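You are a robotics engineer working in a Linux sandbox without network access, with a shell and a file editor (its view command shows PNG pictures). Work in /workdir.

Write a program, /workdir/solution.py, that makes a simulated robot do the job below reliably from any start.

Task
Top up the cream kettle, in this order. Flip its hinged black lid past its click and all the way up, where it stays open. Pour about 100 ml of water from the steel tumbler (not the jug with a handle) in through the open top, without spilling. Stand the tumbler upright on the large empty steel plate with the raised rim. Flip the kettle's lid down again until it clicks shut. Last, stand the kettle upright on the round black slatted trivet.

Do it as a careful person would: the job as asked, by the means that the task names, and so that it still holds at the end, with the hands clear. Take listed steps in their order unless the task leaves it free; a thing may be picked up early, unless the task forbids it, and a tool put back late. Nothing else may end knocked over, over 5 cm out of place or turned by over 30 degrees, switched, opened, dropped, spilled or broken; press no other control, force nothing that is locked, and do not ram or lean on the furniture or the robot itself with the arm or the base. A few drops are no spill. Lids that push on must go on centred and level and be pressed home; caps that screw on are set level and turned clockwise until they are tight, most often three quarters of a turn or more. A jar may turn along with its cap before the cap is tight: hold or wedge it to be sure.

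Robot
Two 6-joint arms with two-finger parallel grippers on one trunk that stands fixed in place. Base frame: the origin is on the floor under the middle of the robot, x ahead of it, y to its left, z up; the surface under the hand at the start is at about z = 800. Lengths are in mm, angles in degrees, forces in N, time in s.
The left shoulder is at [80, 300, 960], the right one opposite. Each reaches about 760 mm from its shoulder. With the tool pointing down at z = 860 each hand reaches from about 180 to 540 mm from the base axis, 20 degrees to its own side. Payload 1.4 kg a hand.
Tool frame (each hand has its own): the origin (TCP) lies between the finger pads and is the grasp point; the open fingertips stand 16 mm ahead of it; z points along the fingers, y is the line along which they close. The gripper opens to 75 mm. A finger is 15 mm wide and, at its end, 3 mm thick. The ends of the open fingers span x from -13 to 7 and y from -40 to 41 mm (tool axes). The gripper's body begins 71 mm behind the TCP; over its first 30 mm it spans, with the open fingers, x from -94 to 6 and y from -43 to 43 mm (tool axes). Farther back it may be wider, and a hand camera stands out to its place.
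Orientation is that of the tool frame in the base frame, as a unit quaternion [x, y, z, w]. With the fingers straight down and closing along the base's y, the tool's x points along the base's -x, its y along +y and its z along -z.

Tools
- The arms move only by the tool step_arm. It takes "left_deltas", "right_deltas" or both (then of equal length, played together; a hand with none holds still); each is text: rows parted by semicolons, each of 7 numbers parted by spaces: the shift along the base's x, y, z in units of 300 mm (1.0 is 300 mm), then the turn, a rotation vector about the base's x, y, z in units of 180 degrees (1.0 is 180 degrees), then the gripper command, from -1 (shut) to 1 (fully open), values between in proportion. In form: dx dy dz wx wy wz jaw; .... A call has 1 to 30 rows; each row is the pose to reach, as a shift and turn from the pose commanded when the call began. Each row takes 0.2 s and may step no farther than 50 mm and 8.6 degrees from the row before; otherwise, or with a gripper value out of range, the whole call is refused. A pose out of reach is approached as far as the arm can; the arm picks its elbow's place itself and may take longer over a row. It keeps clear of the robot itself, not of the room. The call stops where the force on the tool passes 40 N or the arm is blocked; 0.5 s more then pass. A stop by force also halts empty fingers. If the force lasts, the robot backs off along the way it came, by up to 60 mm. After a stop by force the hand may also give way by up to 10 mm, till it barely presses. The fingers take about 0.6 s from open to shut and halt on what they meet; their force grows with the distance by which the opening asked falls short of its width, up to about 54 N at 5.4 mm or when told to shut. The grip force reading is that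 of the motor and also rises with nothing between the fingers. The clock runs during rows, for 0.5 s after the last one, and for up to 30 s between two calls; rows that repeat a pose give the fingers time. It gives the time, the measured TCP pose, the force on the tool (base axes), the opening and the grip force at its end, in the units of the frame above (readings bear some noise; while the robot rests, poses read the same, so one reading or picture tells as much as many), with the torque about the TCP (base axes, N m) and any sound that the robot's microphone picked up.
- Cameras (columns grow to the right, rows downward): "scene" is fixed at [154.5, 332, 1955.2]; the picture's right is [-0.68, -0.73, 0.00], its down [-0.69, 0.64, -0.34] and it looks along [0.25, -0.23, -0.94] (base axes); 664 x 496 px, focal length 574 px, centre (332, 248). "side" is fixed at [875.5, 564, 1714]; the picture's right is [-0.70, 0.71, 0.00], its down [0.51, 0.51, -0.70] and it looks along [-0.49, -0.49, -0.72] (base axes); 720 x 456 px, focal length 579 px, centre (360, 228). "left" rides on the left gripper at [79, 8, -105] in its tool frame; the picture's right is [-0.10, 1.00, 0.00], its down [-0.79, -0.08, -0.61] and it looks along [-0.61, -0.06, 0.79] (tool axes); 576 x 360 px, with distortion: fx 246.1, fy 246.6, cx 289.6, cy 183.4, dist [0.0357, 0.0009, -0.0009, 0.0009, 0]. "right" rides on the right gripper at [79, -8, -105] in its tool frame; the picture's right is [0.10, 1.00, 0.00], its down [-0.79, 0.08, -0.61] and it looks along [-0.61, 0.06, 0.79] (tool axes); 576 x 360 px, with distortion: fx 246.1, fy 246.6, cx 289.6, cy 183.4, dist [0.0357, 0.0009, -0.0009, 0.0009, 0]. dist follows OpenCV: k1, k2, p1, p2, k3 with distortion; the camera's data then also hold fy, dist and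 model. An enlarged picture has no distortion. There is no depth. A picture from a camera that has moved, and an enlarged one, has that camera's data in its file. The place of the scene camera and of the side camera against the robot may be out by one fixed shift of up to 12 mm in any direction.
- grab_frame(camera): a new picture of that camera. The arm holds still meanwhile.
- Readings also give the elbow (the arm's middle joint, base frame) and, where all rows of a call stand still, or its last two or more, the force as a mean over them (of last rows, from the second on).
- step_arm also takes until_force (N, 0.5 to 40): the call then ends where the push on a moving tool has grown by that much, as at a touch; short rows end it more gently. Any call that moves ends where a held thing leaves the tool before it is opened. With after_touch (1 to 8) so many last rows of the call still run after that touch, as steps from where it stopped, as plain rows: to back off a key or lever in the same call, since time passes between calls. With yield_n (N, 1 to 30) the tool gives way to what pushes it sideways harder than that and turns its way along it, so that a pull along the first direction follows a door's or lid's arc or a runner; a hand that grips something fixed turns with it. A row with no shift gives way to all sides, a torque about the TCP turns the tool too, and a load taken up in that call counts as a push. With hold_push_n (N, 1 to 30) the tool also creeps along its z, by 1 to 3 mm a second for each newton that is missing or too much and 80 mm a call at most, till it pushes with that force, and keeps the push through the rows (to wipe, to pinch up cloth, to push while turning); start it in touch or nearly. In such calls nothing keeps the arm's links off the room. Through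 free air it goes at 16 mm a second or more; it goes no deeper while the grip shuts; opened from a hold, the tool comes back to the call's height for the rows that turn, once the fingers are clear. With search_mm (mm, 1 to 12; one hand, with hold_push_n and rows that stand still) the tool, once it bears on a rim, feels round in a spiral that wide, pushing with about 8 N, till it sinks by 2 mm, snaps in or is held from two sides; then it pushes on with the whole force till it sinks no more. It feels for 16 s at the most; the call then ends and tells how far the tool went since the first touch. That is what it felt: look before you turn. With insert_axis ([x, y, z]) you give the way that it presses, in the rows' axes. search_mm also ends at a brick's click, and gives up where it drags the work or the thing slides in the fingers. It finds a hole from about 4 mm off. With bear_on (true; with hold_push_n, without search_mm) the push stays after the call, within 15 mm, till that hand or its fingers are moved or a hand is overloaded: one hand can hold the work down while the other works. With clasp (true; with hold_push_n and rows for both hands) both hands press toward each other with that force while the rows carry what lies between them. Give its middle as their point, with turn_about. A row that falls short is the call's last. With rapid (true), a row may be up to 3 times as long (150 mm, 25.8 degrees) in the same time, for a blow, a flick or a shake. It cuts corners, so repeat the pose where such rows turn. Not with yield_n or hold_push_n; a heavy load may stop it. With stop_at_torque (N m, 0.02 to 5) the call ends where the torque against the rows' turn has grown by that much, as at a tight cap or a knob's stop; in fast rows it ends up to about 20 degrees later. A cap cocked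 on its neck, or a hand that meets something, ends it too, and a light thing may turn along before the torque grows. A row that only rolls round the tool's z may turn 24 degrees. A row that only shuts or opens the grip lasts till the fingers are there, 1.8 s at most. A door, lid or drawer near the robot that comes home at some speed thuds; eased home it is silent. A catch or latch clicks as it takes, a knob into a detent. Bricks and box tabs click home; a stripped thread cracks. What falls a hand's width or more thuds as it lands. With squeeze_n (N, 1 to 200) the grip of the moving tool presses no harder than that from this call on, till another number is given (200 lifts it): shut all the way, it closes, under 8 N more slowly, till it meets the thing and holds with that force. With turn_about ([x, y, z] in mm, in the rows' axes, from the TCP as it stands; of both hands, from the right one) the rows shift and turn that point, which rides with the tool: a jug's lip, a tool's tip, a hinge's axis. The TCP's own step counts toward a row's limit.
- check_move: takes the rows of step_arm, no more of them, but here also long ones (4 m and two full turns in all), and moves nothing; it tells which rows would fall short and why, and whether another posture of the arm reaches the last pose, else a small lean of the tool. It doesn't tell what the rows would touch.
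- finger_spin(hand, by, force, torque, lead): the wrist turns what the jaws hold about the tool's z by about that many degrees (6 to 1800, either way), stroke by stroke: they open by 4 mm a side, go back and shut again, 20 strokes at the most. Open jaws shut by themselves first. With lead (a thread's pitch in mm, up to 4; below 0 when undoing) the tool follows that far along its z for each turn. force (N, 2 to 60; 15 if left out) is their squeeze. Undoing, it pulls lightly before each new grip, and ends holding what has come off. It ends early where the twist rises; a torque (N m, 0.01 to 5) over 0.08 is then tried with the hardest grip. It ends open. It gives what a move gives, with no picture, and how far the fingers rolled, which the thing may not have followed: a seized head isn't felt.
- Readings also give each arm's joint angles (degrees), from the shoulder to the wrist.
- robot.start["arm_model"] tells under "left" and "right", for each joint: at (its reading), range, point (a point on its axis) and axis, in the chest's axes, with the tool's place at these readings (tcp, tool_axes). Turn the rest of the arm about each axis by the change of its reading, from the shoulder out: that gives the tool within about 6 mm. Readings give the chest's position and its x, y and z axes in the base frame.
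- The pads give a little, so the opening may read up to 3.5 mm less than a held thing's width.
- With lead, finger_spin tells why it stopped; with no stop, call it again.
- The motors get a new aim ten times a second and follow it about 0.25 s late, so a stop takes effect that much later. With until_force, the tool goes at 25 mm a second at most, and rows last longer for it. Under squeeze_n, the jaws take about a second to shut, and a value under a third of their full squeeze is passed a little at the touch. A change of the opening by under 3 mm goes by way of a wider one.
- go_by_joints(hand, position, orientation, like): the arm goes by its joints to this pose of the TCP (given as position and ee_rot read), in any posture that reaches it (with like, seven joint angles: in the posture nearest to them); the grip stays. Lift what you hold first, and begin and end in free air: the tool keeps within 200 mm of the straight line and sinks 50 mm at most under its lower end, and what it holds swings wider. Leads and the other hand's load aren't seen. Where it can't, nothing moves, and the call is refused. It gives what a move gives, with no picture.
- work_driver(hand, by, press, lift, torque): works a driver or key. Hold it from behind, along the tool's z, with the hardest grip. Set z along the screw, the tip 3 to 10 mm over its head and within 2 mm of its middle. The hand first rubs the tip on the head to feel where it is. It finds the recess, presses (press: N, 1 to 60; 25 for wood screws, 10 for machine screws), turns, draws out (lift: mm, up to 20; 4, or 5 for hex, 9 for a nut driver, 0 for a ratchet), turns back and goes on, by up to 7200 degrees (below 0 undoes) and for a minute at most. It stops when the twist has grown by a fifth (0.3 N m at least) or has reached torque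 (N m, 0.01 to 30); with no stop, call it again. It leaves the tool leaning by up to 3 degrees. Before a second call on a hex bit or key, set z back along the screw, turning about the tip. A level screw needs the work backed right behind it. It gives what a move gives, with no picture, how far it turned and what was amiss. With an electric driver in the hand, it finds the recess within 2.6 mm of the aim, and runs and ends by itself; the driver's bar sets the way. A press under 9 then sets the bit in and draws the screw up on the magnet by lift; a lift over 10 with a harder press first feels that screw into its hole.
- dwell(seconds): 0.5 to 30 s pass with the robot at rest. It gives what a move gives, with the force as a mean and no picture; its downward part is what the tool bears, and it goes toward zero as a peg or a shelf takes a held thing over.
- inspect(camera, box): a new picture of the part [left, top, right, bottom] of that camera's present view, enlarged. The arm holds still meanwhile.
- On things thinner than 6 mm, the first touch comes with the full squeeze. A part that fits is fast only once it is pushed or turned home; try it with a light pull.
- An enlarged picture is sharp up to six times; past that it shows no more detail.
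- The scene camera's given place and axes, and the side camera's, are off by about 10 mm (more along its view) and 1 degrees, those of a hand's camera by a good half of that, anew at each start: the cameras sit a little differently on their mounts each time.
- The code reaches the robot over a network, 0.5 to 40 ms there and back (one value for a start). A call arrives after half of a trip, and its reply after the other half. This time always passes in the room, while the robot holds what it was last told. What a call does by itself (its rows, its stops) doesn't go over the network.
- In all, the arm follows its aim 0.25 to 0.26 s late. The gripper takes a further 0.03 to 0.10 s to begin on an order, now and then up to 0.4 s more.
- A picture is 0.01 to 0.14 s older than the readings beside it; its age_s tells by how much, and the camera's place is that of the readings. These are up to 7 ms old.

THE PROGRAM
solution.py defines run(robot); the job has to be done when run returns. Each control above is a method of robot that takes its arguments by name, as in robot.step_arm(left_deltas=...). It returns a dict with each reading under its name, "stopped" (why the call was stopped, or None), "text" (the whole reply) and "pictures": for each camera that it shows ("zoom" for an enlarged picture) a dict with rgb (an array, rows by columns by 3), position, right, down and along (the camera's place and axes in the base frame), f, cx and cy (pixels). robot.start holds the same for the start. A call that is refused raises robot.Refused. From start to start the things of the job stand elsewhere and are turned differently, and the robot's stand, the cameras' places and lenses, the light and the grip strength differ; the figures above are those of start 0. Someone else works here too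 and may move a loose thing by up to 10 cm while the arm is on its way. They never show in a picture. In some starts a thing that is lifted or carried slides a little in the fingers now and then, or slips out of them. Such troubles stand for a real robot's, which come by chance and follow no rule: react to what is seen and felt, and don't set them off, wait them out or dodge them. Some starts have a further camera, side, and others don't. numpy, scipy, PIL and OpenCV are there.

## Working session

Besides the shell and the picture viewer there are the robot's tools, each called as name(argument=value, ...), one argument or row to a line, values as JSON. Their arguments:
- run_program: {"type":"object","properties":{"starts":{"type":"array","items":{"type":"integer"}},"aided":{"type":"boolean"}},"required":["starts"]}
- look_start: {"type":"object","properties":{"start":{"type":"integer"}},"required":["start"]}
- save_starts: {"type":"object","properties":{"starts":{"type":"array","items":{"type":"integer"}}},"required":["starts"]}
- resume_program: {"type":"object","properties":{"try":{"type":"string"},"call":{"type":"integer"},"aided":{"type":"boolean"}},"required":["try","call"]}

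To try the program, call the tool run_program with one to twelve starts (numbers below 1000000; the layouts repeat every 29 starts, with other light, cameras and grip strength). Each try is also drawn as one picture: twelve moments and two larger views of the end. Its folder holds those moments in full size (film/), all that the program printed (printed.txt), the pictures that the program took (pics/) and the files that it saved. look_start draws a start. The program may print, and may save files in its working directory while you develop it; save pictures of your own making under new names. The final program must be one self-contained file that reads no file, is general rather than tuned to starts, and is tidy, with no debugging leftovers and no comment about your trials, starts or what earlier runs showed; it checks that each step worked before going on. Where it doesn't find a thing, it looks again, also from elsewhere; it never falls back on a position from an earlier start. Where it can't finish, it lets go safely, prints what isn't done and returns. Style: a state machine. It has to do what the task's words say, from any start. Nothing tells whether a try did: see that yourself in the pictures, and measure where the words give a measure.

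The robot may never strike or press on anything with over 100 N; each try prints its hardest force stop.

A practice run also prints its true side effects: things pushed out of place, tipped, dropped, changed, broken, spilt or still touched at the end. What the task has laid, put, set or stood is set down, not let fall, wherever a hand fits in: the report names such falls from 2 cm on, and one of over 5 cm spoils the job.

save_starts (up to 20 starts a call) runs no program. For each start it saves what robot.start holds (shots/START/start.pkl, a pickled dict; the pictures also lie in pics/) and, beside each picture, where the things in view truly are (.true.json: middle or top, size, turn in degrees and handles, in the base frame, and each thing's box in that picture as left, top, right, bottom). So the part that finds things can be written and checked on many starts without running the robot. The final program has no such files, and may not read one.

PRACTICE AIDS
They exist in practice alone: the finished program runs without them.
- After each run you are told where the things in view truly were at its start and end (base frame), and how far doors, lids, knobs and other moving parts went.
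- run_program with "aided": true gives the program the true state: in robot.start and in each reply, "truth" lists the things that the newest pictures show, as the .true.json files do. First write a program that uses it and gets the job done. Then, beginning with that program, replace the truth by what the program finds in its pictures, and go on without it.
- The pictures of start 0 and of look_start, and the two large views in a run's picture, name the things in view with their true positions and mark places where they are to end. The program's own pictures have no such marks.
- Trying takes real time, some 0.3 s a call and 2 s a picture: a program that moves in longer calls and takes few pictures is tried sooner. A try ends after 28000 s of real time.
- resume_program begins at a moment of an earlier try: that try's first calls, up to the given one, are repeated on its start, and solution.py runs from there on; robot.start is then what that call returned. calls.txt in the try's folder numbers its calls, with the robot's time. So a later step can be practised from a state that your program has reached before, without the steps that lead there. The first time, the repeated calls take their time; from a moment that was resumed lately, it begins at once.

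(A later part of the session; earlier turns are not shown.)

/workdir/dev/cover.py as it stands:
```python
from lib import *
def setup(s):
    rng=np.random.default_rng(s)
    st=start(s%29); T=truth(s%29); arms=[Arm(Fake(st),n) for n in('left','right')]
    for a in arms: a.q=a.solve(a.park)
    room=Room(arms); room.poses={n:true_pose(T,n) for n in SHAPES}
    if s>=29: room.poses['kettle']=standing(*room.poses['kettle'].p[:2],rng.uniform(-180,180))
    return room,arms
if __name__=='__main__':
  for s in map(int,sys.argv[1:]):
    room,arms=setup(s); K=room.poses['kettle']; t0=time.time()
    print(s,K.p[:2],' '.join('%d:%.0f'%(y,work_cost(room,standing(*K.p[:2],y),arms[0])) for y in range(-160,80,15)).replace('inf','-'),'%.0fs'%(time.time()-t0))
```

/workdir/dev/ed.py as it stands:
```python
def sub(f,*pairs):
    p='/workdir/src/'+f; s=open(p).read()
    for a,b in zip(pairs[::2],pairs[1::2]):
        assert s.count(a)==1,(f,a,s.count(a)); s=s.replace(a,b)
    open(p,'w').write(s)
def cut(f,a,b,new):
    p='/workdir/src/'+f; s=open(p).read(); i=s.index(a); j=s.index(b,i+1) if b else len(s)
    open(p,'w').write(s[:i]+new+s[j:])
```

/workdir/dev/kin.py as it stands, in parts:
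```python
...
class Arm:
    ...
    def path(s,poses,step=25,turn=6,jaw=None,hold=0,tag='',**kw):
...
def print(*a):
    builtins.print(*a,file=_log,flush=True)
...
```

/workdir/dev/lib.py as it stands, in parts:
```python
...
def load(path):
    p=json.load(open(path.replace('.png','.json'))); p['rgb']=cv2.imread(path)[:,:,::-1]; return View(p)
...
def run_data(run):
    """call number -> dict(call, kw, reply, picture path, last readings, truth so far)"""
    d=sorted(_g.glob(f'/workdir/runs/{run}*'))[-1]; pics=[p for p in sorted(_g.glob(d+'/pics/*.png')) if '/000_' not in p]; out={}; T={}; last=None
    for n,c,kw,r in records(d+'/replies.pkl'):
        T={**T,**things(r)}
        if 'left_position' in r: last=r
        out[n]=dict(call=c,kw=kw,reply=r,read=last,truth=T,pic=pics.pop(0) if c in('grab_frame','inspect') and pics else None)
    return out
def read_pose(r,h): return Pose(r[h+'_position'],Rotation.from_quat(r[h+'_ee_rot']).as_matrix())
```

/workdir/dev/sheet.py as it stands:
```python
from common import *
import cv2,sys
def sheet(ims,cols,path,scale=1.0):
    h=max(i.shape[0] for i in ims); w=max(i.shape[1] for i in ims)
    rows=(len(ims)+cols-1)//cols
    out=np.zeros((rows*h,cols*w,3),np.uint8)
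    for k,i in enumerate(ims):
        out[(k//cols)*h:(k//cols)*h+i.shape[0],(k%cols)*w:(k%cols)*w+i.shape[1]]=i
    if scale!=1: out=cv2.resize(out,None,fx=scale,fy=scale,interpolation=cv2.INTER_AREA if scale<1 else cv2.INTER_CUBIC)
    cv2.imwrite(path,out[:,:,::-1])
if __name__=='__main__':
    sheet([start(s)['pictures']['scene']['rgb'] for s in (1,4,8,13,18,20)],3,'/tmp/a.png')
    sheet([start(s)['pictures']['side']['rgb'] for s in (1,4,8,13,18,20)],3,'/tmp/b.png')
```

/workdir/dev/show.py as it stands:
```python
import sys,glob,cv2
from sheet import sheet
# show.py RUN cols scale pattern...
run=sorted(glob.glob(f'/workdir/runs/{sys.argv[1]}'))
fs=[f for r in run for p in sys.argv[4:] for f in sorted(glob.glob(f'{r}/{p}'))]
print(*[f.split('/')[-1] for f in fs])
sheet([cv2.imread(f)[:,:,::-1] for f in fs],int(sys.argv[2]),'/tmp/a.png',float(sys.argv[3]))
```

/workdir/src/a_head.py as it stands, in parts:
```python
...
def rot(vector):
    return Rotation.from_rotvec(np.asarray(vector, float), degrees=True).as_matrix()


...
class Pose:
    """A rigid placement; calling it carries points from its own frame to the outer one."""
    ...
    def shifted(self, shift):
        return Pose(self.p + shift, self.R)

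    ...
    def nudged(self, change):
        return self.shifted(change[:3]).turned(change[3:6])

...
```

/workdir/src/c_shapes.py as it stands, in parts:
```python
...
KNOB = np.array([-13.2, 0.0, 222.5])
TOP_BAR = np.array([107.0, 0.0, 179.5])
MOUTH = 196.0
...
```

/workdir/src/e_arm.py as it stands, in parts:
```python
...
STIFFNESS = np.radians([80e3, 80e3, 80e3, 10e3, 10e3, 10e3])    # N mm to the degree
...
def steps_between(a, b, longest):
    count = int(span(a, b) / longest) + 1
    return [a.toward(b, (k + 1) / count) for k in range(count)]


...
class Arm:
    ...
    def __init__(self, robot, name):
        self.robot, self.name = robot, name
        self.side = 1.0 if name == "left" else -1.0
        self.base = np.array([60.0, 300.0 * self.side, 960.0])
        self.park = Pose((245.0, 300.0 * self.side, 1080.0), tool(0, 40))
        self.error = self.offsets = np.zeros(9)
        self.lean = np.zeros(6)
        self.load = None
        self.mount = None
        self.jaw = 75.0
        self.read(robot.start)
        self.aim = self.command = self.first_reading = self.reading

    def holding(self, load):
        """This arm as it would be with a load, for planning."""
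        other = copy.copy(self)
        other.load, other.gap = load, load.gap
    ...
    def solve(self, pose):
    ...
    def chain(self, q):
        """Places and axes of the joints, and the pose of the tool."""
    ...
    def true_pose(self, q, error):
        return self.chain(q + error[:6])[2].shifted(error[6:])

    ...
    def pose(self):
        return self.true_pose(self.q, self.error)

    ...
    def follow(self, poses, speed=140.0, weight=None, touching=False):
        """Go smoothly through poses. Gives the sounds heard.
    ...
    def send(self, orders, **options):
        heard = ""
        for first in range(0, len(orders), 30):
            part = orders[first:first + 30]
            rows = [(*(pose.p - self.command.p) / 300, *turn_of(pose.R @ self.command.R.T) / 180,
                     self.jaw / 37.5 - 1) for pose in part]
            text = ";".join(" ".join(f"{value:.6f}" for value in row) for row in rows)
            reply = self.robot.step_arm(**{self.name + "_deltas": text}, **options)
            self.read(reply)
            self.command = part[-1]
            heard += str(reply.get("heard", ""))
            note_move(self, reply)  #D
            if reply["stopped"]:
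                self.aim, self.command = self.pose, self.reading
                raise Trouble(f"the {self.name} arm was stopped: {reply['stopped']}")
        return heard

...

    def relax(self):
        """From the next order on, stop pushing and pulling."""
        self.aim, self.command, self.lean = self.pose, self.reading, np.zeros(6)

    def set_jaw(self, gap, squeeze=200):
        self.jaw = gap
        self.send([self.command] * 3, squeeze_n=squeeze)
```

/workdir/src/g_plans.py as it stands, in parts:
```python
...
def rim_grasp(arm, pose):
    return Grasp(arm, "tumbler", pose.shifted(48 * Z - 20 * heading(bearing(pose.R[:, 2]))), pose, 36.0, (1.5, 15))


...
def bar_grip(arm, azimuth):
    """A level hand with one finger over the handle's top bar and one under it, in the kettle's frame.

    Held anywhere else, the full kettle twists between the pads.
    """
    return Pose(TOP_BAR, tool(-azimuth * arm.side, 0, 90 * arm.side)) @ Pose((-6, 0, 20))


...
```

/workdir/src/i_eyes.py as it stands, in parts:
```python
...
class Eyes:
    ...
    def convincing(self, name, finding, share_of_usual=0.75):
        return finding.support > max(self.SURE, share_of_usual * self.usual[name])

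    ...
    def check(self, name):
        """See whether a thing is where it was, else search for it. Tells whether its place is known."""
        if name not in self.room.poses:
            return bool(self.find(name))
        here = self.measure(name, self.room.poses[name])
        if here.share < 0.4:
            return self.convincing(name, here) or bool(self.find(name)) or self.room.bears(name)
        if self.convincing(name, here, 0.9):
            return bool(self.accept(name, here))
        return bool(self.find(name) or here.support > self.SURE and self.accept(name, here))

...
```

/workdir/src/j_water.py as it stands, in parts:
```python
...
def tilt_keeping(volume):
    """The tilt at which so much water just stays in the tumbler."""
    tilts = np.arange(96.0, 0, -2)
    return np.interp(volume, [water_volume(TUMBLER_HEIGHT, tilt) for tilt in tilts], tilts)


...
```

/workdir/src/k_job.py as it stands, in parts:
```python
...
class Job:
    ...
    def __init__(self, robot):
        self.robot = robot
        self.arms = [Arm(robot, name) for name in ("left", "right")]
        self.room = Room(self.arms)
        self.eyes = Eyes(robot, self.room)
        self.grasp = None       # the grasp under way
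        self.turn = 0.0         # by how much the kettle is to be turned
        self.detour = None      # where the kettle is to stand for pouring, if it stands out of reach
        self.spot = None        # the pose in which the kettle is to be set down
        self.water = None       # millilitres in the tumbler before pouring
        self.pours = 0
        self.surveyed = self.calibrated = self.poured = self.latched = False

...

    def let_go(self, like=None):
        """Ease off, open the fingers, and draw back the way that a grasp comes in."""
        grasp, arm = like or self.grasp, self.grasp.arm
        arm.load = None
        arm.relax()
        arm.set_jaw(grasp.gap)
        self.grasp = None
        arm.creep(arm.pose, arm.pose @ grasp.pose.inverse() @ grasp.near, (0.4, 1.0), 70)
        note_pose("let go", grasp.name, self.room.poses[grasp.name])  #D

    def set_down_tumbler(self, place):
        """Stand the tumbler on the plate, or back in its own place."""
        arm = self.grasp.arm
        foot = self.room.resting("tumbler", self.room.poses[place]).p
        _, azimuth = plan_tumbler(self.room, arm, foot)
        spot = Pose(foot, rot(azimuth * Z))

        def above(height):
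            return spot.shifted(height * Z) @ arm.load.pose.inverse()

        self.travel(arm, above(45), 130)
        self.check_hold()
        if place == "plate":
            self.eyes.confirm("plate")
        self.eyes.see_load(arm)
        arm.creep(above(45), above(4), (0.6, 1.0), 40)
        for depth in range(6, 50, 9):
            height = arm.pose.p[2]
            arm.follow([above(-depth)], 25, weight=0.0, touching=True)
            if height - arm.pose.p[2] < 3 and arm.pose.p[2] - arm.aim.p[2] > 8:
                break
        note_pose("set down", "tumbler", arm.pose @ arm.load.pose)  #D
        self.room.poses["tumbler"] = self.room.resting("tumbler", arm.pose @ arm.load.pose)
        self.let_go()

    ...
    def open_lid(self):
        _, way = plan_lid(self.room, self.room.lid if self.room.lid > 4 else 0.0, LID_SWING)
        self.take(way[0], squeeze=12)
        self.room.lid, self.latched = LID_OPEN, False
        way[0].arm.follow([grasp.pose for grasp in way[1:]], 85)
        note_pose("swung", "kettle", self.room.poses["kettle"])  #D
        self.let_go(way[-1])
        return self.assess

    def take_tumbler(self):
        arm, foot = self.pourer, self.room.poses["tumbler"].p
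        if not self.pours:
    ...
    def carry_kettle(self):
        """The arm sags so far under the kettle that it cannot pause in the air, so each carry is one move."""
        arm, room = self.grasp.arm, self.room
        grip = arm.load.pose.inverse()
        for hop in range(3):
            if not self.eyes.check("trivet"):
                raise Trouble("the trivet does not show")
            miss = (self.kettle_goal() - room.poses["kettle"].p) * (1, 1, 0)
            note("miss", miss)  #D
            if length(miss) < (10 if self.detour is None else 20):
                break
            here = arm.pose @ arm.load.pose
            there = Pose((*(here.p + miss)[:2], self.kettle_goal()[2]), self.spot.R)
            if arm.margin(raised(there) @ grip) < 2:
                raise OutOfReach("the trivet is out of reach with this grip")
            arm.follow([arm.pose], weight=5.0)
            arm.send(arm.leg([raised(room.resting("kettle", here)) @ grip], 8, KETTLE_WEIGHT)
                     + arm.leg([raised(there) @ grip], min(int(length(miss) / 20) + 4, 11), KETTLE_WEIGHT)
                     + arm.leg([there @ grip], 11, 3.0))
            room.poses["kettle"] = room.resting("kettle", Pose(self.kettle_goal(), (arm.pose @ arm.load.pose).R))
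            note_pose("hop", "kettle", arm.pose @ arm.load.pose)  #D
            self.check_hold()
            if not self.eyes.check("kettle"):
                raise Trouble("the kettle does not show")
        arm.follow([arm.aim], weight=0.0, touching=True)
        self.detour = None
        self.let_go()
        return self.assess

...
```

```bash
cd /workdir && sed -n '/^\[55 /,/^\[85 /p' runs/023*/log.txt | grep " mv " | sed -E 's/ +/ /g' | cut -c1-150; sed -n '/^\[138 /,/^\[150 /p' runs/023*/log.txt | grep -v candid| sed -E 's/ +/ /g' | cut -c1-150; cd dev; ./py show.py '023*' 3 0.6 'f069_load*' 'f077_load*' 'f086*' 'f141*'
```

```text
[55 99s] mv l [536.3 209.7 934.9] e [ 0.4 -0.3 0.9] [ 0.2 -0.1 -0. ] F [-3.4 0.7 0.2] gap 75.1 w 
[58 100s] mv l [536.5 209.4 935.8] e [ 0.5 -0.6 1.8] [-0.1 -0.1 0. ] F [-1.1 -0.4 1.7] gap 36.0 w 
[59 102s] mv l [543.2 206.6 914.3] e [-0.1 -0.2 -0.5] [-0.1 0. -0.1] F [-0.6 0. 2.8] gap 36.0 w 
[60 103s] mv l [548.9 205. 896.5] e [-0.8 0.9 -1.5] [-0.1 0.1 -0.2] F [-3.7 0.6 1.6] gap 36.0 w 
[61 105s] mv l [554.4 201.4 886.8] e [ 0. -0.7 0.8] [0. 0.2 0.1] F [-3.1 1.1 1.4] gap 36.0 w 
[62 106s] mv l [556.2 200. 889.1] e [ 1.9 -2.1 3.1] [-0.4 -0.5 -0.2] F [-3.7 1.4 1.5] gap 9.2 w 
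[63 108s] mv l [553.2 203.3 923.6] e [-1.1 1.3 -7.4] [0.6 1. 0.4] F [ 1.5 -0.2 -4.4] gap 9.2 w 2.41
[66 117s] mv l [ 543.1 50.4 1120.6] e [-0.9 1.5 23.3] [-1.5 -2.9 -0.3] F [0.3 0.5 1.4] gap 8.8 w 2.41
[70 120s] mv l [ 541.2 43. 1098.9] e [ 2. -0.8 3.1] [-0.1 -0.4 0.4] F [0.2 0.7 1.6] gap 8.8 w 2.41
[71 122s] mv l [ 530. 37.1 1083.4] e [ 0.7 -0.1 -11.6] [0.8 1.9 0.5] F [1. 0.6 1.7] gap 8.8 w 1.41
[73 126s] mv l [ 544.6 45.4 1089.4] e [-0.5 -2.3 -7.4] [ 0.6 0.5 -0.4] F [-0.4 0.1 -3.4] gap 8.8 w 1.41
[74 131s] mv l [446.9 446.5 940.7] e [1.7 2.1 1.6] [-0. -0.7 -0.7] F [-3.1 -2.8 -0.8] gap 8.8 w 1.41
[78 133s] mv l [443. 446.5 914.5] e [1.1 0.4 0.7] [ 0.3 -0.1 0.1] F [ 0.4 -0.6 1.8] gap 8.8 w 1.41
[79 135s] mv l [441.9 446.2 896.6] e [ 0. 0.2 -0.7] [-0.2 -0.1 -0.1] F [ 0. -0.2 1.1] gap 8.8 w 1.41
[80 136s] mv l [442.7 446.6 890.6] e [0.8 0.6 3.3] [-0.2 -1. -0.5] F [-0.2 -1.3 4.2] gap 8.8 w 0.0
[81 138s] mv l [446.7 448.1 890.5] e [ 4.9 2. 12.1] [ 0.3 -2.5 -0.6] F [-1.3 -0.5 6. ] gap 8.8 w 0.0
[82 139s] mv l [444.1 447.3 882.9] e [-2.7 -0.7 -7.5] [-0.8 1.4 0.1] F [0.2 0. 3.1] gap 35.7 w 
[83 140s] mv l [430. 445.8 889.9] e [ -5.1 -2.1 -11.8] [-0.5 2. 0.5] F [ 2.8 0.8 -0.8] gap 35.7 w 
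[84 142s] mv l [418.9 447.5 924.9] e [-2.7 -1.2 -4.9] [-0.5 0.6 -0. ] F [ 0.3 -0.5 -2.4] gap 35.7 w 
[85 145s] mv l [ 246.2 300.8 1082.1] e [1.2 0.8 2.1] [ 0.2 -0.6 -0.1] F [-0.3 2. -2.9] gap 35.7 w 
[138 237s] mv r [606.2 -24.1 981.5] e [ 1. -0. 2.7] [0. 0.6 0.1] F [ 0. -1. -3.1] gap 25.8 w 5.0
[139 243s] mv r [ 531.2 -293.4 1000.5] e [ 3.6 -5. 3.8] [ 0.5 0.2 -1.5] F [-1. 0.1 4.2] gap 25.5 w 3.0
[139 243s] hop kettle [ 485.4 -212.7 822.6 -61.9 0.5] TRUE [ 487.6 -208.3 818. -61. 0. -0. ]
[140 243s] measure kettle [ 488.1 -207.7 818. -61.4 0. ] lid 2.64 sup 0.84 share 0.98 TRUE [ 487.6 -208.3 818. -61. 0. -0. ]
[141 243s] measure trivet [ 480.2 -210.3 800. 89.8 0. ] lid 2.64 sup 0.68 share 0.24 TRUE [ 480. -210. 800. -90. 0.]
[143 243s] measure trivet [ 480.2 -210.3 800. 171.7 0. ] lid 2.64 sup 0.62 share 0.24 TRUE [ 480. -210. 800. -90. 0.]
[144 243s] measure trivet [710.7 526.5 800. 96.1 0. ] lid 2.64 sup 0.19 share 0.75 TRUE [ 480. -210. 800. -90. 0.]
[145 243s] measure trivet [425.2 436.6 800. 34.3 0. ] lid 2.64 sup 0.1 share 0.83 TRUE [ 480. -210. 800. -90. 0.]
[145 243s] miss [-7.9 -2.6 0. ]
[146 250s] mv r [ 531.1 -293.6 999.6] e [ 3.5 -5.2 2.9] [ 0.4 0.1 -1.6] F [-0.1 0.4 5.3] gap 25.5 w 0.0
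[147 251s] mv r [ 529.4 -291.5 1000.1] e [-1.7 2.1 0.5] [-1.6 -1.7 0.9] F [0.1 0.4 3.3] gap 59.5 w 
[148 253s] mv r [ 509.9 -309.3 987.8] e [ -2.3 4.3 -12.3] [0.5 1.1 0.9] F [ 5.2 -0.6 -3.5] gap 59.5 w 
[149 254s] mv r [ 485.3 -347.3 1001.9] e [-1.1 -0.5 1.8] [-0. -0. 0.] F [ 3.1 -1. -3. ] gap 59.5 w 
[149 254s] let go kettle [ 488.1 -207.7 818. -61.4 0. ] TRUE [ 487.6 -208.3 818. -61. 0. -0. ]
[149 254s] ===== assess
[150 260s] mv r [ 247.2 -301.2 1081. ] e [ 2.2 -1.2 1. ] [-0.5 0.2 -0.2] F [-0.2 -0.4 -2.5] gap 59.5 w 
f069_load0.png f069_load1.png f077_load0.png f077_load1.png f086_tumbler0.png f141_trivet0.png
```

View /tmp/a.png

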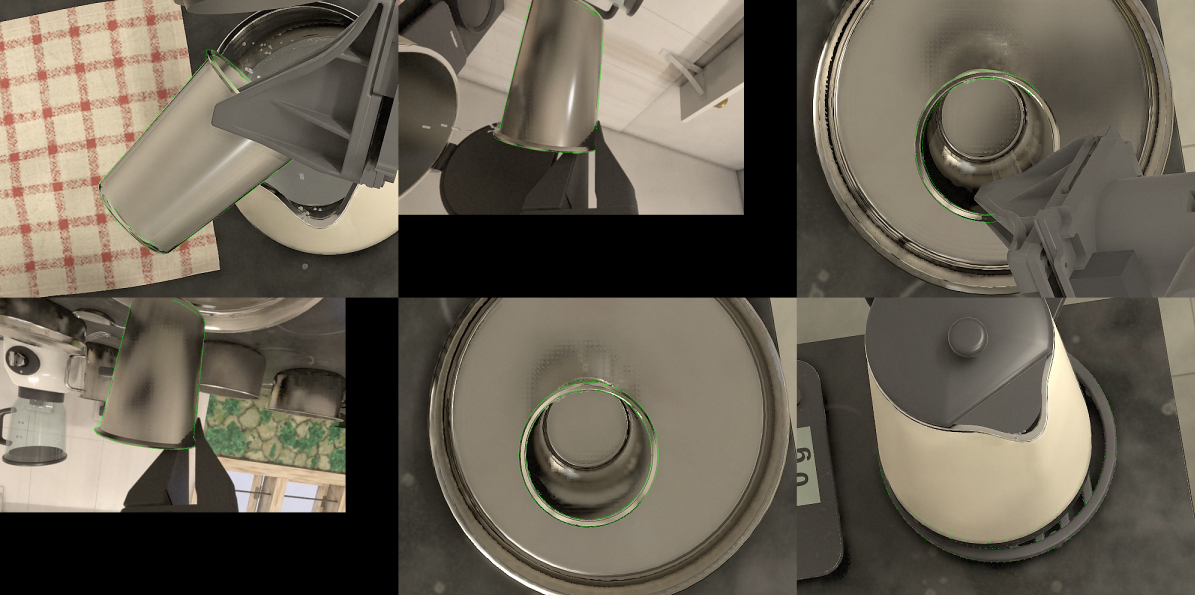

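```bash
cd /workdir/dev && cat > /tmp/t2.py <<'E'
from cover import *
room,(L,R)=setup(24)
d=run_data(sys.argv[1])
for arm in (L,R):
    h=arm.name; cmd=read_pose(d[0]['reply'],h); A=[];B=[]
    for n,r in d.items():
        if r['call']=='step_arm' and h+'_deltas' in r['kw']:
            row=np.array(r['kw'][h+'_deltas'].split(';')[-1].split(),float); cmd=Pose(cmd.p+300*row[:3],rot(180*row[3:6])@cmd.R)
            P=read_pose(r['reply'],h); q=arm.solve(P); pl,ax,hand=arm.chain(q)
            F=np.array(r['reply'].get(h+'_mean force',r['reply'][h+'_force'])); T=np.array(r['reply'][h+'_torque'])*1000
            tau=np.cross(ax,hand.p-pl)@F+ax@T
            A.append(arm.solve(cmd)-q); B.append(-tau/STIFFNESS)
            if n in (55,61,63,81,84,134,135,138,139,148,149): print(n,h,np.round(A[-1],2).tolist(),np.round(B[-1],2).tolist(),(cmd.p-P.p).round())
    A=np.array(A);B=np.array(B)
    with np.printoptions(precision=2): print(h,'median',np.median(A,0),'mad',np.median(np.abs(A-np.median(A,0)),0),'diff mean',(A-B).mean(0),'sd',(A-B).std(0))
E
./py /tmp/t2.py 023
```

```text
55 left [-0.12, 0.61, -0.62, -0.23, 0.39, -0.23] [-0.02, -0.03, -0.67, -3.32, -0.26, 0.06] [ 3. -3.  0.]
61 left [-0.17, 0.66, -0.41, -0.75, -0.29, -0.15] [-0.13, 0.3, -0.36, -1.69, -0.37, -0.16] [ 3. -1. -1.]
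63 left [0.01, -1.55, -1.04, -1.95, 0.41, -0.31] [-0.04, -1.45, -0.91, -2.8, 1.0, -0.65] [10. -3. 27.]
81 left [-0.03, 1.72, 0.82, 1.37, -0.77, 0.2] [0.0, 1.43, 1.01, 3.45, -1.46, 1.1] [-10.  -3. -21.]
84 left [0.14, -0.66, -0.57, 0.52, 0.32, 0.19] [0.13, -0.59, -0.61, -2.01, 0.31, -0.17] [1. 1. 7.]
left median [-0.09  0.45 -0.13 -0.11 -0.04 -0.08] mad [0.14 0.29 0.45 0.57 0.41 0.23] diff mean [ 0.01  0.23  0.01  0.82 -0.01 -0.01] sd [0.26 0.47 0.37 3.43 1.01 0.55]
134 right [0.15, 0.78, -0.96, 1.39, -0.5, -0.84] [-0.45, 0.56, -0.14, 1.56, 3.46, 0.6] [ 1.  3. -5.]
135 right [0.11, 0.58, -0.53, 0.76, -0.14, -2.0] [-0.13, 0.6, -0.22, 0.09, 2.6, -2.01] [ 1.  2. -3.]
138 right [0.15, -0.9, -1.23, -3.08, 0.41, -1.94] [0.41, -1.31, -0.91, -3.48, -0.46, -1.77] [ 1.  1. 27.]
139 right [0.11, 0.34, 0.12, -2.44, -1.19, -2.63] [0.08, 0.81, 0.35, 0.48, -0.62, -2.49] [-3.  4.  6.]
148 right [-0.29, -1.22, 0.35, 0.63, -0.12, -0.15] [0.22, -1.17, -0.03, -4.06, -3.56, -1.14] [-2. -1.  5.]
149 right [-0.12, -0.69, 0.16, 0.22, 0.05, -0.02] [0.23, -0.9, -0.16, -3.04, -2.32, -0.64] [-1. -0.  3.]
right median [ 0.03  0.44 -0.17  0.05 -0.12 -0.07] mad [0.16 0.32 0.41 0.38 0.3  0.29] diff mean [ 0.05  0.02 -0.26 -0.66 -0.47 -0.  ] sd [0.32 0.5  0.55 3.59 1.78 0.65]
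```

```bash
cd /workdir && python3 - <<'E'
import sys; sys.path.insert(0,'dev')
from ed import *
sub('j_water.py','np.arange(96.0, 0, -2)','np.arange(88.0, 0, -2)')
sub('c_shapes.py','TOP_BAR = np.array([107.0','TOP_BAR = np.array([103.5')
sub('g_plans.py','Pose((-6, 0, 20))','Pose((-6, 0, 17))','pose.shifted(48 * Z - 20 * heading','pose.shifted(50 * Z - 8 * heading')
cut('e_arm.py','    def relax(self)','    def set_jaw','''    def relax(self):
        """Stop pushing, pulling and bearing: command the pose in which the hand is."""
        self.command, self.lean = self.sent, np.zeros(6)
        self.send(steps_between(self.sent, self.reading, 12))
        self.aim = self.true_pose(self.solve(self.command), self.error)
        if self.load:
            self.load.weight = 0.0

''')
sub('e_arm.py','''        self.aim = self.command = self.first_reading = self.reading
''','''        self.first_reading = self.reading
        self.aim = self.reading         # where the hand is meant to be
        self.command = self.reading     # the order for that, from which the next rows count
        self.sent = self.reading        # what the robot has been told in all, corrections included
''','''            self.command = part[-1]
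''','''            self.sent = self.sent.nudged(np.array(rows[-1][:6]) * np.repeat((300, 180), 3))
            self.command = part[-1]
''','self.aim, self.command = self.pose, self.reading\n                raise','self.aim, self.command, self.sent = self.pose, self.reading, self.reading\n                raise')
sub('k_job.py','''        """Ease off, open the fingers, and draw back the way that a grasp comes in."""
        grasp, arm = like or self.grasp, self.grasp.arm
        arm.load = None
        arm.relax()
''','''        """Open the fingers and draw back the way that a grasp comes in."""
        grasp, arm = like or self.grasp, self.grasp.arm
        if ease:
            arm.relax()
        arm.load = None
''','def let_go(self, like=None):','def let_go(self, like=None, ease=True):',
'''#D
        self.let_go(way[-1])
        return self.assess

    def take_tumbler''','''#D
        self.let_go(way[-1], ease=False)
        return self.assess

    def take_tumbler''',
'''        for depth in range(6, 50, 9):
            height = arm.pose.p[2]
            arm.follow([above(-depth)], 25, weight=0.0, touching=True)
            if height - arm.pose.p[2] < 3 and arm.pose.p[2] - arm.aim.p[2] > 8:
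''','''        for depth in range(4, 40, 5):
            arm.follow([above(-depth)], 25, weight=0.0, touching=True)
            if arm.pose.p[2] > arm.aim.p[2]:
''','self.room.lid if self.room.lid > 4 else','self.room.lid if self.room.lid > 6 else',
'''            arm.follow([arm.pose], weight=5.0)
''','''            arm.relax()
            arm.follow([arm.aim], weight=5.0, touching=True)
''','''        arm.follow([arm.aim], weight=0.0, touching=True)
        self.detour = None''','''        self.detour = None''')
sub('i_eyes.py','return self.convincing(name, here) or bool','return here.support > self.SURE or bool')
E
dev/build.sh
```

```text
1815 solution.py
```

run_program(
  starts=[0,1,8,20,28,14],
  aided=true,
)

```text
start 0: the program ran to its end; ended at 327 s after 178 calls; force stops 0; side effects: none; picture: runs/024_start0/film.png
truly, at the start (base frame, mm): kettle lid middle [506.0, -30.0, 999.0], turned to -0.0 degrees (shut 0.0, open 82.0); steel tumbler middle [428.0, 131.0, 848.0], turned 92.0 degrees; kettle middle [478.0, -33.0, 898.0], turned -173.0 degrees; rimmed steel plate middle [440.0, 374.0, 811.0], turned 173.0 degrees; trivet middle [457.0, -292.0, 809.0], turned 58.0 degrees; kettle switch middle [443.0, 61.0, 822.0], turned to -0.0 degrees (shut 0.0, open 14.0); kitchen scale tare button middle [629.0, -370.0, 819.0], slid to -0.0 (shut 0.0, open 2.0); spoon middle [632.0, 245.0, 809.0], turned -88.0 degrees; noodle saucepan middle [699.0, 332.0, 846.0], turned -87.0 degrees; kitchen scale middle [715.0, -315.0, 809.0], turned -90.0 degrees; school tiffin box lid middle [685.0, 75.0, 852.0], turned -90.0 degrees; school tiffin box middle [685.0, 75.0, 828.0], turned -90.0 degrees; fork middle [748.0, 215.0, 811.0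], turned -90.0 degrees; checked dish cloth middle [714.0, -107.0, 802.0], its own corners [[610.0, -5.0, 804.0], [612.0, -211.0, 801.0], [819.0, -207.0, 801.0], [815.0, -5.0, 801.0]], 100% lying open; masala cup middle [805.0, 275.0, 811.0], turned -90.0 degrees; batter pot middle [700.0, 610.0, 846.0], turned -90.0 degrees
truly, at the end (base frame, mm): kettle lid middle [447.0, -282.0, 1017.0], turned to -0.0 degrees (shut 0.0, open 82.0); steel tumbler middle [446.0, 371.0, 852.0], turned 140.0 degrees; kettle middle [456.0, -308.0, 916.0], turned -70.0 degrees; rimmed steel plate middle [440.0, 374.0, 811.0], turned 173.0 degrees; trivet middle [457.0, -292.0, 809.0], turned 58.0 degrees; kettle switch middle [373.0, -363.0, 840.0], turned to 0.0 degrees (shut 0.0, open 14.0)
truly, parts that move: kettle lid turns from 0 (shut) to 82 (open) degrees: -0 at the start, -0 to 82 on the way, -0 at the end; kettle switch turns from 0 (shut) to 14 (open) degrees: -0 at the start, -0 to -0 on the way, 0 at the end; kitchen scale tare button slides from 0 (shut) to 2 (open) mm: -0 at the start, -0 to -0 on the way, -0 at the end; blender speed dial turns from 0 (shut) to 120 (open) degrees: 0 at the start, 0 to 0 on the way, 0 at the end; blender drive turns from 0 (shut) to 180 (open) degrees: 0 at the start, 0 to 0 on the way, 0 at the end; top drawer slides from 0 (shut) to 475 (open) mm: 0 at the start, 0 to 0 on the way, 0 at the end
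carry_kettle: the kettle does not show
The kettle is topped up and stands on the trivet; the tumbler stands on the plate.

start 1: the program ran to its end; ended at 776 s after 392 calls; force stops 0; side effects: none; picture: runs/024_start1/film.png
truly, at the start (base frame, mm): kettle lid middle [621.0, -83.0, 999.0], turned to -0.0 degrees (shut 0.0, open 82.0); steel tumbler middle [572.0, 65.0, 848.0], turned 28.0 degrees; kettle middle [620.0, -111.0, 898.0], turned -90.0 degrees; rimmed steel plate middle [543.0, 335.0, 811.0], turned 174.0 degrees; trivet middle [580.0, -310.0, 809.0], turned -90.0 degrees; kettle switch middle [523.0, -135.0, 822.0], turned to -0.0 degrees (shut 0.0, open 14.0); kitchen scale tare button middle [729.0, -370.0, 819.0], slid to -0.0 (shut 0.0, open 2.0); spoon middle [732.0, 245.0, 809.0], turned -88.0 degrees; noodle saucepan middle [799.0, 332.0, 846.0], turned -87.0 degrees; kitchen scale middle [815.0, -315.0, 809.0], turned -90.0 degrees; school tiffin box lid middle [785.0, 75.0, 852.0], turned -90.0 degrees
truly, at the end (base frame, mm): kettle lid middle [581.0, -307.0, 1017.0], turned to -0.0 degrees (shut 0.0, open 82.0); steel tumbler middle [543.0, 336.0, 852.0], turned 58.0 degrees; kettle middle [593.0, -332.0, 916.0], turned -64.0 degrees; rimmed steel plate middle [543.0, 335.0, 811.0], turned 173.0 degrees; trivet middle [580.0, -310.0, 809.0], turned -90.0 degrees; kettle switch middle [517.0, -396.0, 840.0], turned to 0.0 degrees (shut 0.0, open 14.0)
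truly, parts that move: kettle lid turns from 0 (shut) to 82 (open) degrees: -0 at the start, -0 to 82 on the way, -0 at the end; kettle switch turns from 0 (shut) to 14 (open) degrees: -0 at the start, -0 to -0 on the way, 0 at the end; kitchen scale tare button slides from 0 (shut) to 2 (open) mm: -0 at the start, -0 to -0 on the way, -0 at the end; blender speed dial turns from 0 (shut) to 120 (open) degrees: 0 at the start, 0 to 0 on the way, 0 at the end; blender drive turns from 0 (shut) to 180 (open) degrees: 0 at the start, 0 to 0 on the way, 0 at the end; top drawer slides from 0 (shut) to 475 (open) mm: 0 at the start, 0 to 0 on the way, 0 at the end
open_lid: the kettle is not between the fingers
open_lid: the kettle is not between the fingers
open_lid: the kettle is not between the fingers
open_lid: the kettle is not between the fingers
open_lid: the kettle is not between the fingers
open_lid: the kettle is not between the fingers
open_lid: the kettle is not between the fingers
pour: the kettle has been moved
open_lid: the kettle is not between the fingers
open_lid: the kettle is not between the fingers
The kettle is topped up and stands on the trivet; the tumbler stands on the plate.

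start 8: the program ran to its end; ended at 376 s after 210 calls; force stops 0; side effects: none; picture: runs/024_start8/film.png
truly, at the start (base frame, mm): kettle lid middle [515.0, -101.0, 999.0], turned to -0.0 degrees (shut 0.0, open 82.0); steel tumbler middle [520.0, 111.0, 848.0], turned -91.0 degrees; kettle middle [524.0, -74.0, 898.0], turned 72.0 degrees; rimmed steel plate middle [467.0, 322.0, 811.0], turned 0.0 degrees; trivet middle [470.0, -345.0, 809.0], turned -5.0 degrees; kitchen scale tare button middle [679.0, -370.0, 819.0], slid to -0.0 (shut 0.0, open 2.0); spoon middle [682.0, 245.0, 809.0], turned -88.0 degrees; kettle switch middle [623.0, -80.0, 822.0], turned to -0.0 degrees (shut 0.0, open 14.0); noodle saucepan middle [749.0, 332.0, 846.0], turned -87.0 degrees; kitchen scale middle [765.0, -315.0, 809.0], turned -90.0 degrees; school tiffin box lid middle [735.0, 75.0, 852.0], turned -90.0 degrees; school tiffin box middle [735.0, 75.0, 828.0], turned -90.0 degrees; checked dish cloth middle [764.0, -107.0, 802.0], its own corners [[660.0, -5.0, 804.0], [662.0, -211.0, 801.0], [869.0, -207.0, 801.0], [865.0, -5.0, 801.0]], 100% lying open; fork middle [798.0, 215.0, 811.0], turned -90.0 degrees
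truly, at the end (base frame, mm): kettle lid middle [475.0, -360.0, 1017.0], turned to -0.0 degrees (shut 0.0, open 82.0); steel tumbler middle [468.0, 323.0, 852.0], turned -68.0 degrees; kettle middle [476.0, -375.0, 913.0], turned -79.0 degrees; rimmed steel plate middle [467.0, 322.0, 811.0], turned 0.0 degrees; trivet middle [470.0, -346.0, 809.0], turned -5.0 degrees; kettle switch middle [383.0, -409.0, 837.0], turned to -0.0 degrees (shut 0.0, open 14.0)
truly, parts that move: kettle lid turns from 0 (shut) to 82 (open) degrees: -0 at the start, -0 to 82 on the way, -0 at the end; kitchen scale tare button slides from 0 (shut) to 2 (open) mm: -0 at the start, -0 to -0 on the way, -0 at the end; kettle switch turns from 0 (shut) to 14 (open) degrees: -0 at the start, -0 to -0 on the way, -0 at the end; blender speed dial turns from 0 (shut) to 120 (open) degrees: 0 at the start, 0 to 0 on the way, 0 at the end
The kettle is topped up and stands on the trivet; the tumbler stands on the plate.

start 20: the program ran to its end; ended at 456 s after 253 calls; force stops 0; side effects: none; picture: runs/024_start20/film.png
truly, at the start (base frame, mm): kettle lid middle [571.0, -155.0, 999.0], turned to -0.0 degrees (shut 0.0, open 82.0); steel tumbler middle [655.0, 63.0, 848.0], turned -115.0 degrees; kettle middle [565.0, -127.0, 898.0], turned 102.0 degrees; rimmed steel plate middle [582.0, 258.0, 811.0], turned -79.0 degrees; trivet middle [630.0, -360.0, 809.0], turned -90.0 degrees; kettle switch middle [655.0, -84.0, 822.0], turned to -0.0 degrees (shut 0.0, open 14.0); kitchen scale tare button middle [779.0, -420.0, 819.0], slid to -0.0 (shut 0.0, open 2.0); spoon middle [782.0, 195.0, 809.0], turned -88.0 degrees
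truly, at the end (base frame, mm): kettle lid middle [627.0, -360.0, 1017.0], turned to -0.0 degrees (shut 0.0, open 82.0); steel tumbler middle [586.0, 259.0, 852.0], turned -99.0 degrees; kettle middle [637.0, -387.0, 916.0], turned -69.0 degrees; rimmed steel plate middle [582.0, 258.0, 811.0], turned -79.0 degrees; trivet middle [630.0, -360.0, 809.0], turned -90.0 degrees; kettle switch middle [555.0, -443.0, 840.0], turned to 0.0 degrees (shut 0.0, open 14.0)
truly, parts that move: kettle lid turns from 0 (shut) to 82 (open) degrees: -0 at the start, -0 to 82 on the way, -0 at the end; kettle switch turns from 0 (shut) to 14 (open) degrees: -0 at the start, -0 to -0 on the way, 0 at the end; kitchen scale tare button slides from 0 (shut) to 2 (open) mm: -0 at the start, -0 to -0 on the way, -0 at the end; blender speed dial turns from 0 (shut) to 120 (open) degrees: 0 at the start, 0 to 0 on the way, 0 at the end
The kettle is topped up and stands on the trivet; the tumbler stands on the plate.

start 28: the program ran to its end; ended at 308 s after 170 calls; force stops 0; side effects: none; picture: runs/024_start28/film.png
truly, at the start (base frame, mm): kettle lid middle [465.0, -51.0, 999.0], turned to -0.0 degrees (shut 0.0, open 82.0); steel tumbler middle [432.0, 138.0, 848.0], turned 117.0 degrees; kettle middle [493.0, -53.0, 898.0], turned -4.0 degrees; rimmed steel plate middle [437.0, 419.0, 811.0], turned -17.0 degrees; trivet middle [468.0, -244.0, 809.0], turned -1.0 degrees; kettle switch middle [510.0, -151.0, 822.0], turned to -0.0 degrees (shut 0.0, open 14.0); kitchen scale tare button middle [629.0, -320.0, 819.0], slid to -0.0 (shut 0.0, open 2.0); spoon middle [632.0, 295.0, 809.0], turned -88.0 degrees; noodle saucepan middle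 [699.0, 382.0, 846.0], turned -87.0 degrees; kitchen scale middle [715.0, -265.0, 809.0], turned -90.0 degrees; school tiffin box lid middle [685.0, 125.0, 852.0], turned -90.0 degrees; school tiffin box middle [685.0, 125.0, 828.0], turned -90.0 degrees; fork middle [748.0, 265.0, 811.0], turned -90.0 degrees; checked dish cloth middle [714.0, -57.0, 802.0], its own corners [[610.0, 45.0, 804.0], [612.0, -161.0, 801.0], [819.0, -157.0, 801.0], [815.0, 45.0, 801.0]], 100% lying open; masala cup middle [805.0, 325.0, 811.0], turned -90.0 degrees
truly, at the end (base frame, mm): kettle lid middle [468.0, -240.0, 1017.0], turned to -0.0 degrees (shut 0.0, open 82.0); steel tumbler middle [442.0, 416.0, 852.0], turned 166.0 degrees; kettle middle [478.0, -266.0, 916.0], turned -68.0 degrees; rimmed steel plate middle [437.0, 419.0, 811.0], turned -17.0 degrees; trivet middle [468.0, -244.0, 809.0], turned -1.0 degrees; kettle switch middle [398.0, -325.0, 840.0], turned to 0.0 degrees (shut 0.0, open 14.0)
truly, parts that move: kettle lid turns from 0 (shut) to 82 (open) degrees: -0 at the start, -0 to 82 on the way, -0 at the end; kettle switch turns from 0 (shut) to 14 (open) degrees: -0 at the start, -0 to -0 on the way, 0 at the end; kitchen scale tare button slides from 0 (shut) to 2 (open) mm: -0 at the start, -0 to -0 on the way, -0 at the end; blender speed dial turns from 0 (shut) to 120 (open) degrees: 0 at the start, 0 to 0 on the way, 0 at the end
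The kettle is topped up and stands on the trivet; the tumbler stands on the plate.

start 14: the program ran to its end; ended at 361 s after 206 calls; force stops 0; side effects: none; picture: runs/024_start14/film.png
truly, at the start (base frame, mm): kettle lid middle [522.0, -43.0, 999.0], turned to -0.0 degrees (shut 0.0, open 82.0); steel tumbler middle [458.0, 172.0, 848.0], turned 16.0 degrees; kettle middle [518.0, -15.0, 898.0], turned 100.0 degrees; rimmed steel plate middle [521.0, 369.0, 811.0], turned 93.0 degrees; trivet middle [481.0, -276.0, 809.0], turned 91.0 degrees; kitchen scale tare button middle [679.0, -320.0, 819.0], slid to -0.0 (shut 0.0, open 2.0); spoon middle [682.0, 295.0, 809.0], turned -88.0 degrees; kettle switch middle [609.0, 25.0, 822.0], turned to -0.0 degrees (shut 0.0, open 14.0); noodle saucepan middle [749.0, 382.0, 846.0], turned -87.0 degrees; kitchen scale middle [765.0, -265.0, 809.0], turned -90.0 degrees; school tiffin box lid middle [735.0, 125.0, 852.0], turned -90.0 degrees; school tiffin box middle [735.0, 125.0, 828.0], turned -90.0 degrees; fork middle [798.0, 265.0, 811.0], turned -90.0 degrees
truly, at the end (base frame, mm): kettle lid middle [481.0, -273.0, 1017.0], turned to -0.0 degrees (shut 0.0, open 82.0); steel tumbler middle [520.0, 369.0, 852.0], turned 43.0 degrees; kettle middle [490.0, -300.0, 916.0], turned -71.0 degrees; rimmed steel plate middle [521.0, 369.0, 811.0], turned 93.0 degrees; trivet middle [481.0, -276.0, 809.0], turned 91.0 degrees; kettle switch middle [407.0, -354.0, 840.0], turned to 0.0 degrees (shut 0.0, open 14.0)
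truly, parts that move: kettle lid turns from 0 (shut) to 82 (open) degrees: -0 at the start, -0 to 82 on the way, -0 at the end; kitchen scale tare button slides from 0 (shut) to 2 (open) mm: -0 at the start, -0 to -0 on the way, -0 at the end; kettle switch turns from 0 (shut) to 14 (open) degrees: -0 at the start, -0 to -0 on the way, 0 at the end; blender speed dial turns from 0 (shut) to 120 (open) degrees: 0 at the start, 0 to 0 on the way, 0 at the end; blender drive turns from 0 (shut) to 180 (open) degrees: 0 at the start, 0 to 0 on the way, 0 at the end; top drawer slides from 0 (shut) to 475 (open) mm: 0 at the start, 0 to 0 on the way, 0 at the end
The kettle is topped up and stands on the trivet; the tumbler stands on the plate.
```

```bash
cd /workdir; dev/lg 024 "TROUBLE|water|tilted|miss|END|pour \(|levels"
```

```text
## 024_start0
[72 138s] levels [(65.0, 1.0), (11.5, 0.52), (25.5, 0.45), (46.5, 0.37)]
[72 138s] water 65.0 1.0 163.75
[83 154s] pour (np.float64(-36.234236674599074), np.float64(-156.23423667459906), 25, 5) 3
[90 170s] tilted tumbler [ 615.3 24.6 1030.4 -53. 65.1] 32.87 65.11 TRUE [571. 4. 981. 100. 65.]
[106 191s] levels [(35.5, 0.99), (68.0, 0.85), (17.0, 0.59), (30.5, -0.03)]
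[106 191s] water 35.5 0.99 76.98
[157 286s] miss [ -46.5 -249.3 0. ]
[165 297s] TROUBLE the kettle does not show
[178 323s] END cpu 104.44
## 024_start1
[81 159s] TROUBLE the kettle is not between the fingers
[101 204s] TROUBLE the kettle is not between the fingers
[121 249s] TROUBLE the kettle is not between the fingers
[141 294s] TROUBLE the kettle is not between the fingers
[162 340s] TROUBLE the kettle is not between the fingers
[182 383s] TROUBLE the kettle is not between the fingers
[202 425s] TROUBLE the kettle is not between the fingers
[215 434s] levels [(65.0, 0.99), (22.5, 0.58), (10.5, 0.39), (48.0, 0.34)]
[215 434s] water 65.0 0.99 163.75
[226 460s] pour (np.float64(-4.332502258668704), np.float64(-139.3325022586687), 25, 18) 38
[228 467s] TROUBLE the kettle has been moved
[259 536s] TROUBLE the kettle is not between the fingers
[279 580s] TROUBLE the kettle is not between the fingers
[292 589s] levels [(65.0, 0.99), (23.5, 0.57), (10.0, 0.38), (48.0, 0.32)]
[292 589s] water 65.0 0.99 163.75
[303 616s] pour (np.float64(-14.334494341004707), np.float64(-149.3344943410047), 25, 18) 14
[310 633s] tilted tumbler [ 715.1 -4.6 1026.3 -35.8 64.8] 32.87 65.11 TRUE [681. -23. 981. 53. 65.]
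[325 654s] levels [(35.0, 0.81), (62.0, 0.8), (8.0, 0.32), (18.0, 0.26)]
[325 654s] water 35.0 0.81 75.65
[378 751s] miss [ -45.9 -224.4 0. ]
[383 761s] miss [ 0.6 -5.8 0. ]
[392 774s] END cpu 299.18
## 024_start14
[90 159s] levels [(65.0, 0.97), (13.0, 0.46), (24.0, 0.26), (44.5, 0.23)]
[90 159s] water 65.0 0.97 163.75
[101 174s] pour (np.float64(-57.357725105167084), np.float64(-192.35772510516708), 25, 18) 27
[108 190s] tilted tumbler [ 638.3 -58.2 1038.1 -79. 64.9] 32.87 65.11 TRUE [591. -49. 992. -40. 65.]
[123 211s] levels [(33.5, 0.85), (59.0, 0.75), (8.0, 0.56), (12.0, 0.16)]
[123 211s] water 33.5 0.85 71.69
[192 334s] miss [ -21. -227.1 0. ]
[197 345s] miss [ 0.3 -3.9 0. ]
[206 359s] END cpu 90.08
## 024_start20
[99 188s] miss [ 9.8 44.5 0. ]
[104 198s] miss [5.5 0.1 0. ]
[151 280s] levels [(65.0, 0.99), (25.0, 0.7), (9.5, 0.53), (48.5, 0.14)]
[151 280s] water 65.0 0.99 163.75
[163 300s] pour (np.float64(-9.157876571607858), np.float64(-144.15787657160786), 25, 5) 8
[170 315s] tilted tumbler [ 658.5 -33.5 1036.7 -31.4 65.2] 32.87 65.11 TRUE [624. -58. 985. -81. 66.]
[186 337s] levels [(32.5, 0.86), (61.5, 0.82), (12.0, 0.13), (8.0, 0.08)]
[186 337s] water 32.5 0.86 69.07
[237 420s] miss [ 61.2 -247.5 0. ]
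[244 431s] miss [ 3.8 -1.5 0. ]
[253 454s] END cpu 125.41
## 024_start28
[72 136s] levels [(65.0, 1.0), (22.5, 0.53), (9.5, 0.39), (26.5, 0.37)]
[72 136s] water 65.0 1.0 163.75
[83 150s] pour (np.float64(-30.655404096466363), np.float64(-135.65540409646636), 25, 5) 3
[90 162s] tilted tumbler [ 558. 30.6 1030.4 -39.7 65.5] 32.87 65.11 TRUE [527. -2. 984. 125. 66.]
[105 183s] levels [(30.5, 0.98), (75.5, 0.69), (20.0, 0.28), (89.5, -0.02)]
[105 183s] water 30.5 0.98 63.89
[156 280s] miss [ -1.3 -176.6 0. ]
[161 293s] miss [ 1.4 -5.2 0. ]
[170 306s] END cpu 82.59
## 024_start8
[108 196s] levels [(65.0, 0.99), (12.5, 0.66), (44.0, 0.36), (26.5, 0.27)]
[108 196s] water 65.0 0.99 163.75
[119 213s] pour (np.float64(-21.135918627377727), np.float64(-126.13591862737772), 25, 18) 5
[126 228s] tilted tumbler [ 572.6 20.5 1025.4 -29.6 65.3] 32.87 65.11 TRUE [546. -15. 975. -68. 65.]
[141 248s] levels [(8.0, 0.93), (33.5, 0.85), (56.5, 0.74), (29.0, 0.4)]
[141 248s] water 8.0 0.93 10.44
[192 334s] miss [ -34.2 -249.4 0. ]
[199 344s] miss [-1. 4.9 0. ]
[210 366s] END cpu 110.03
```

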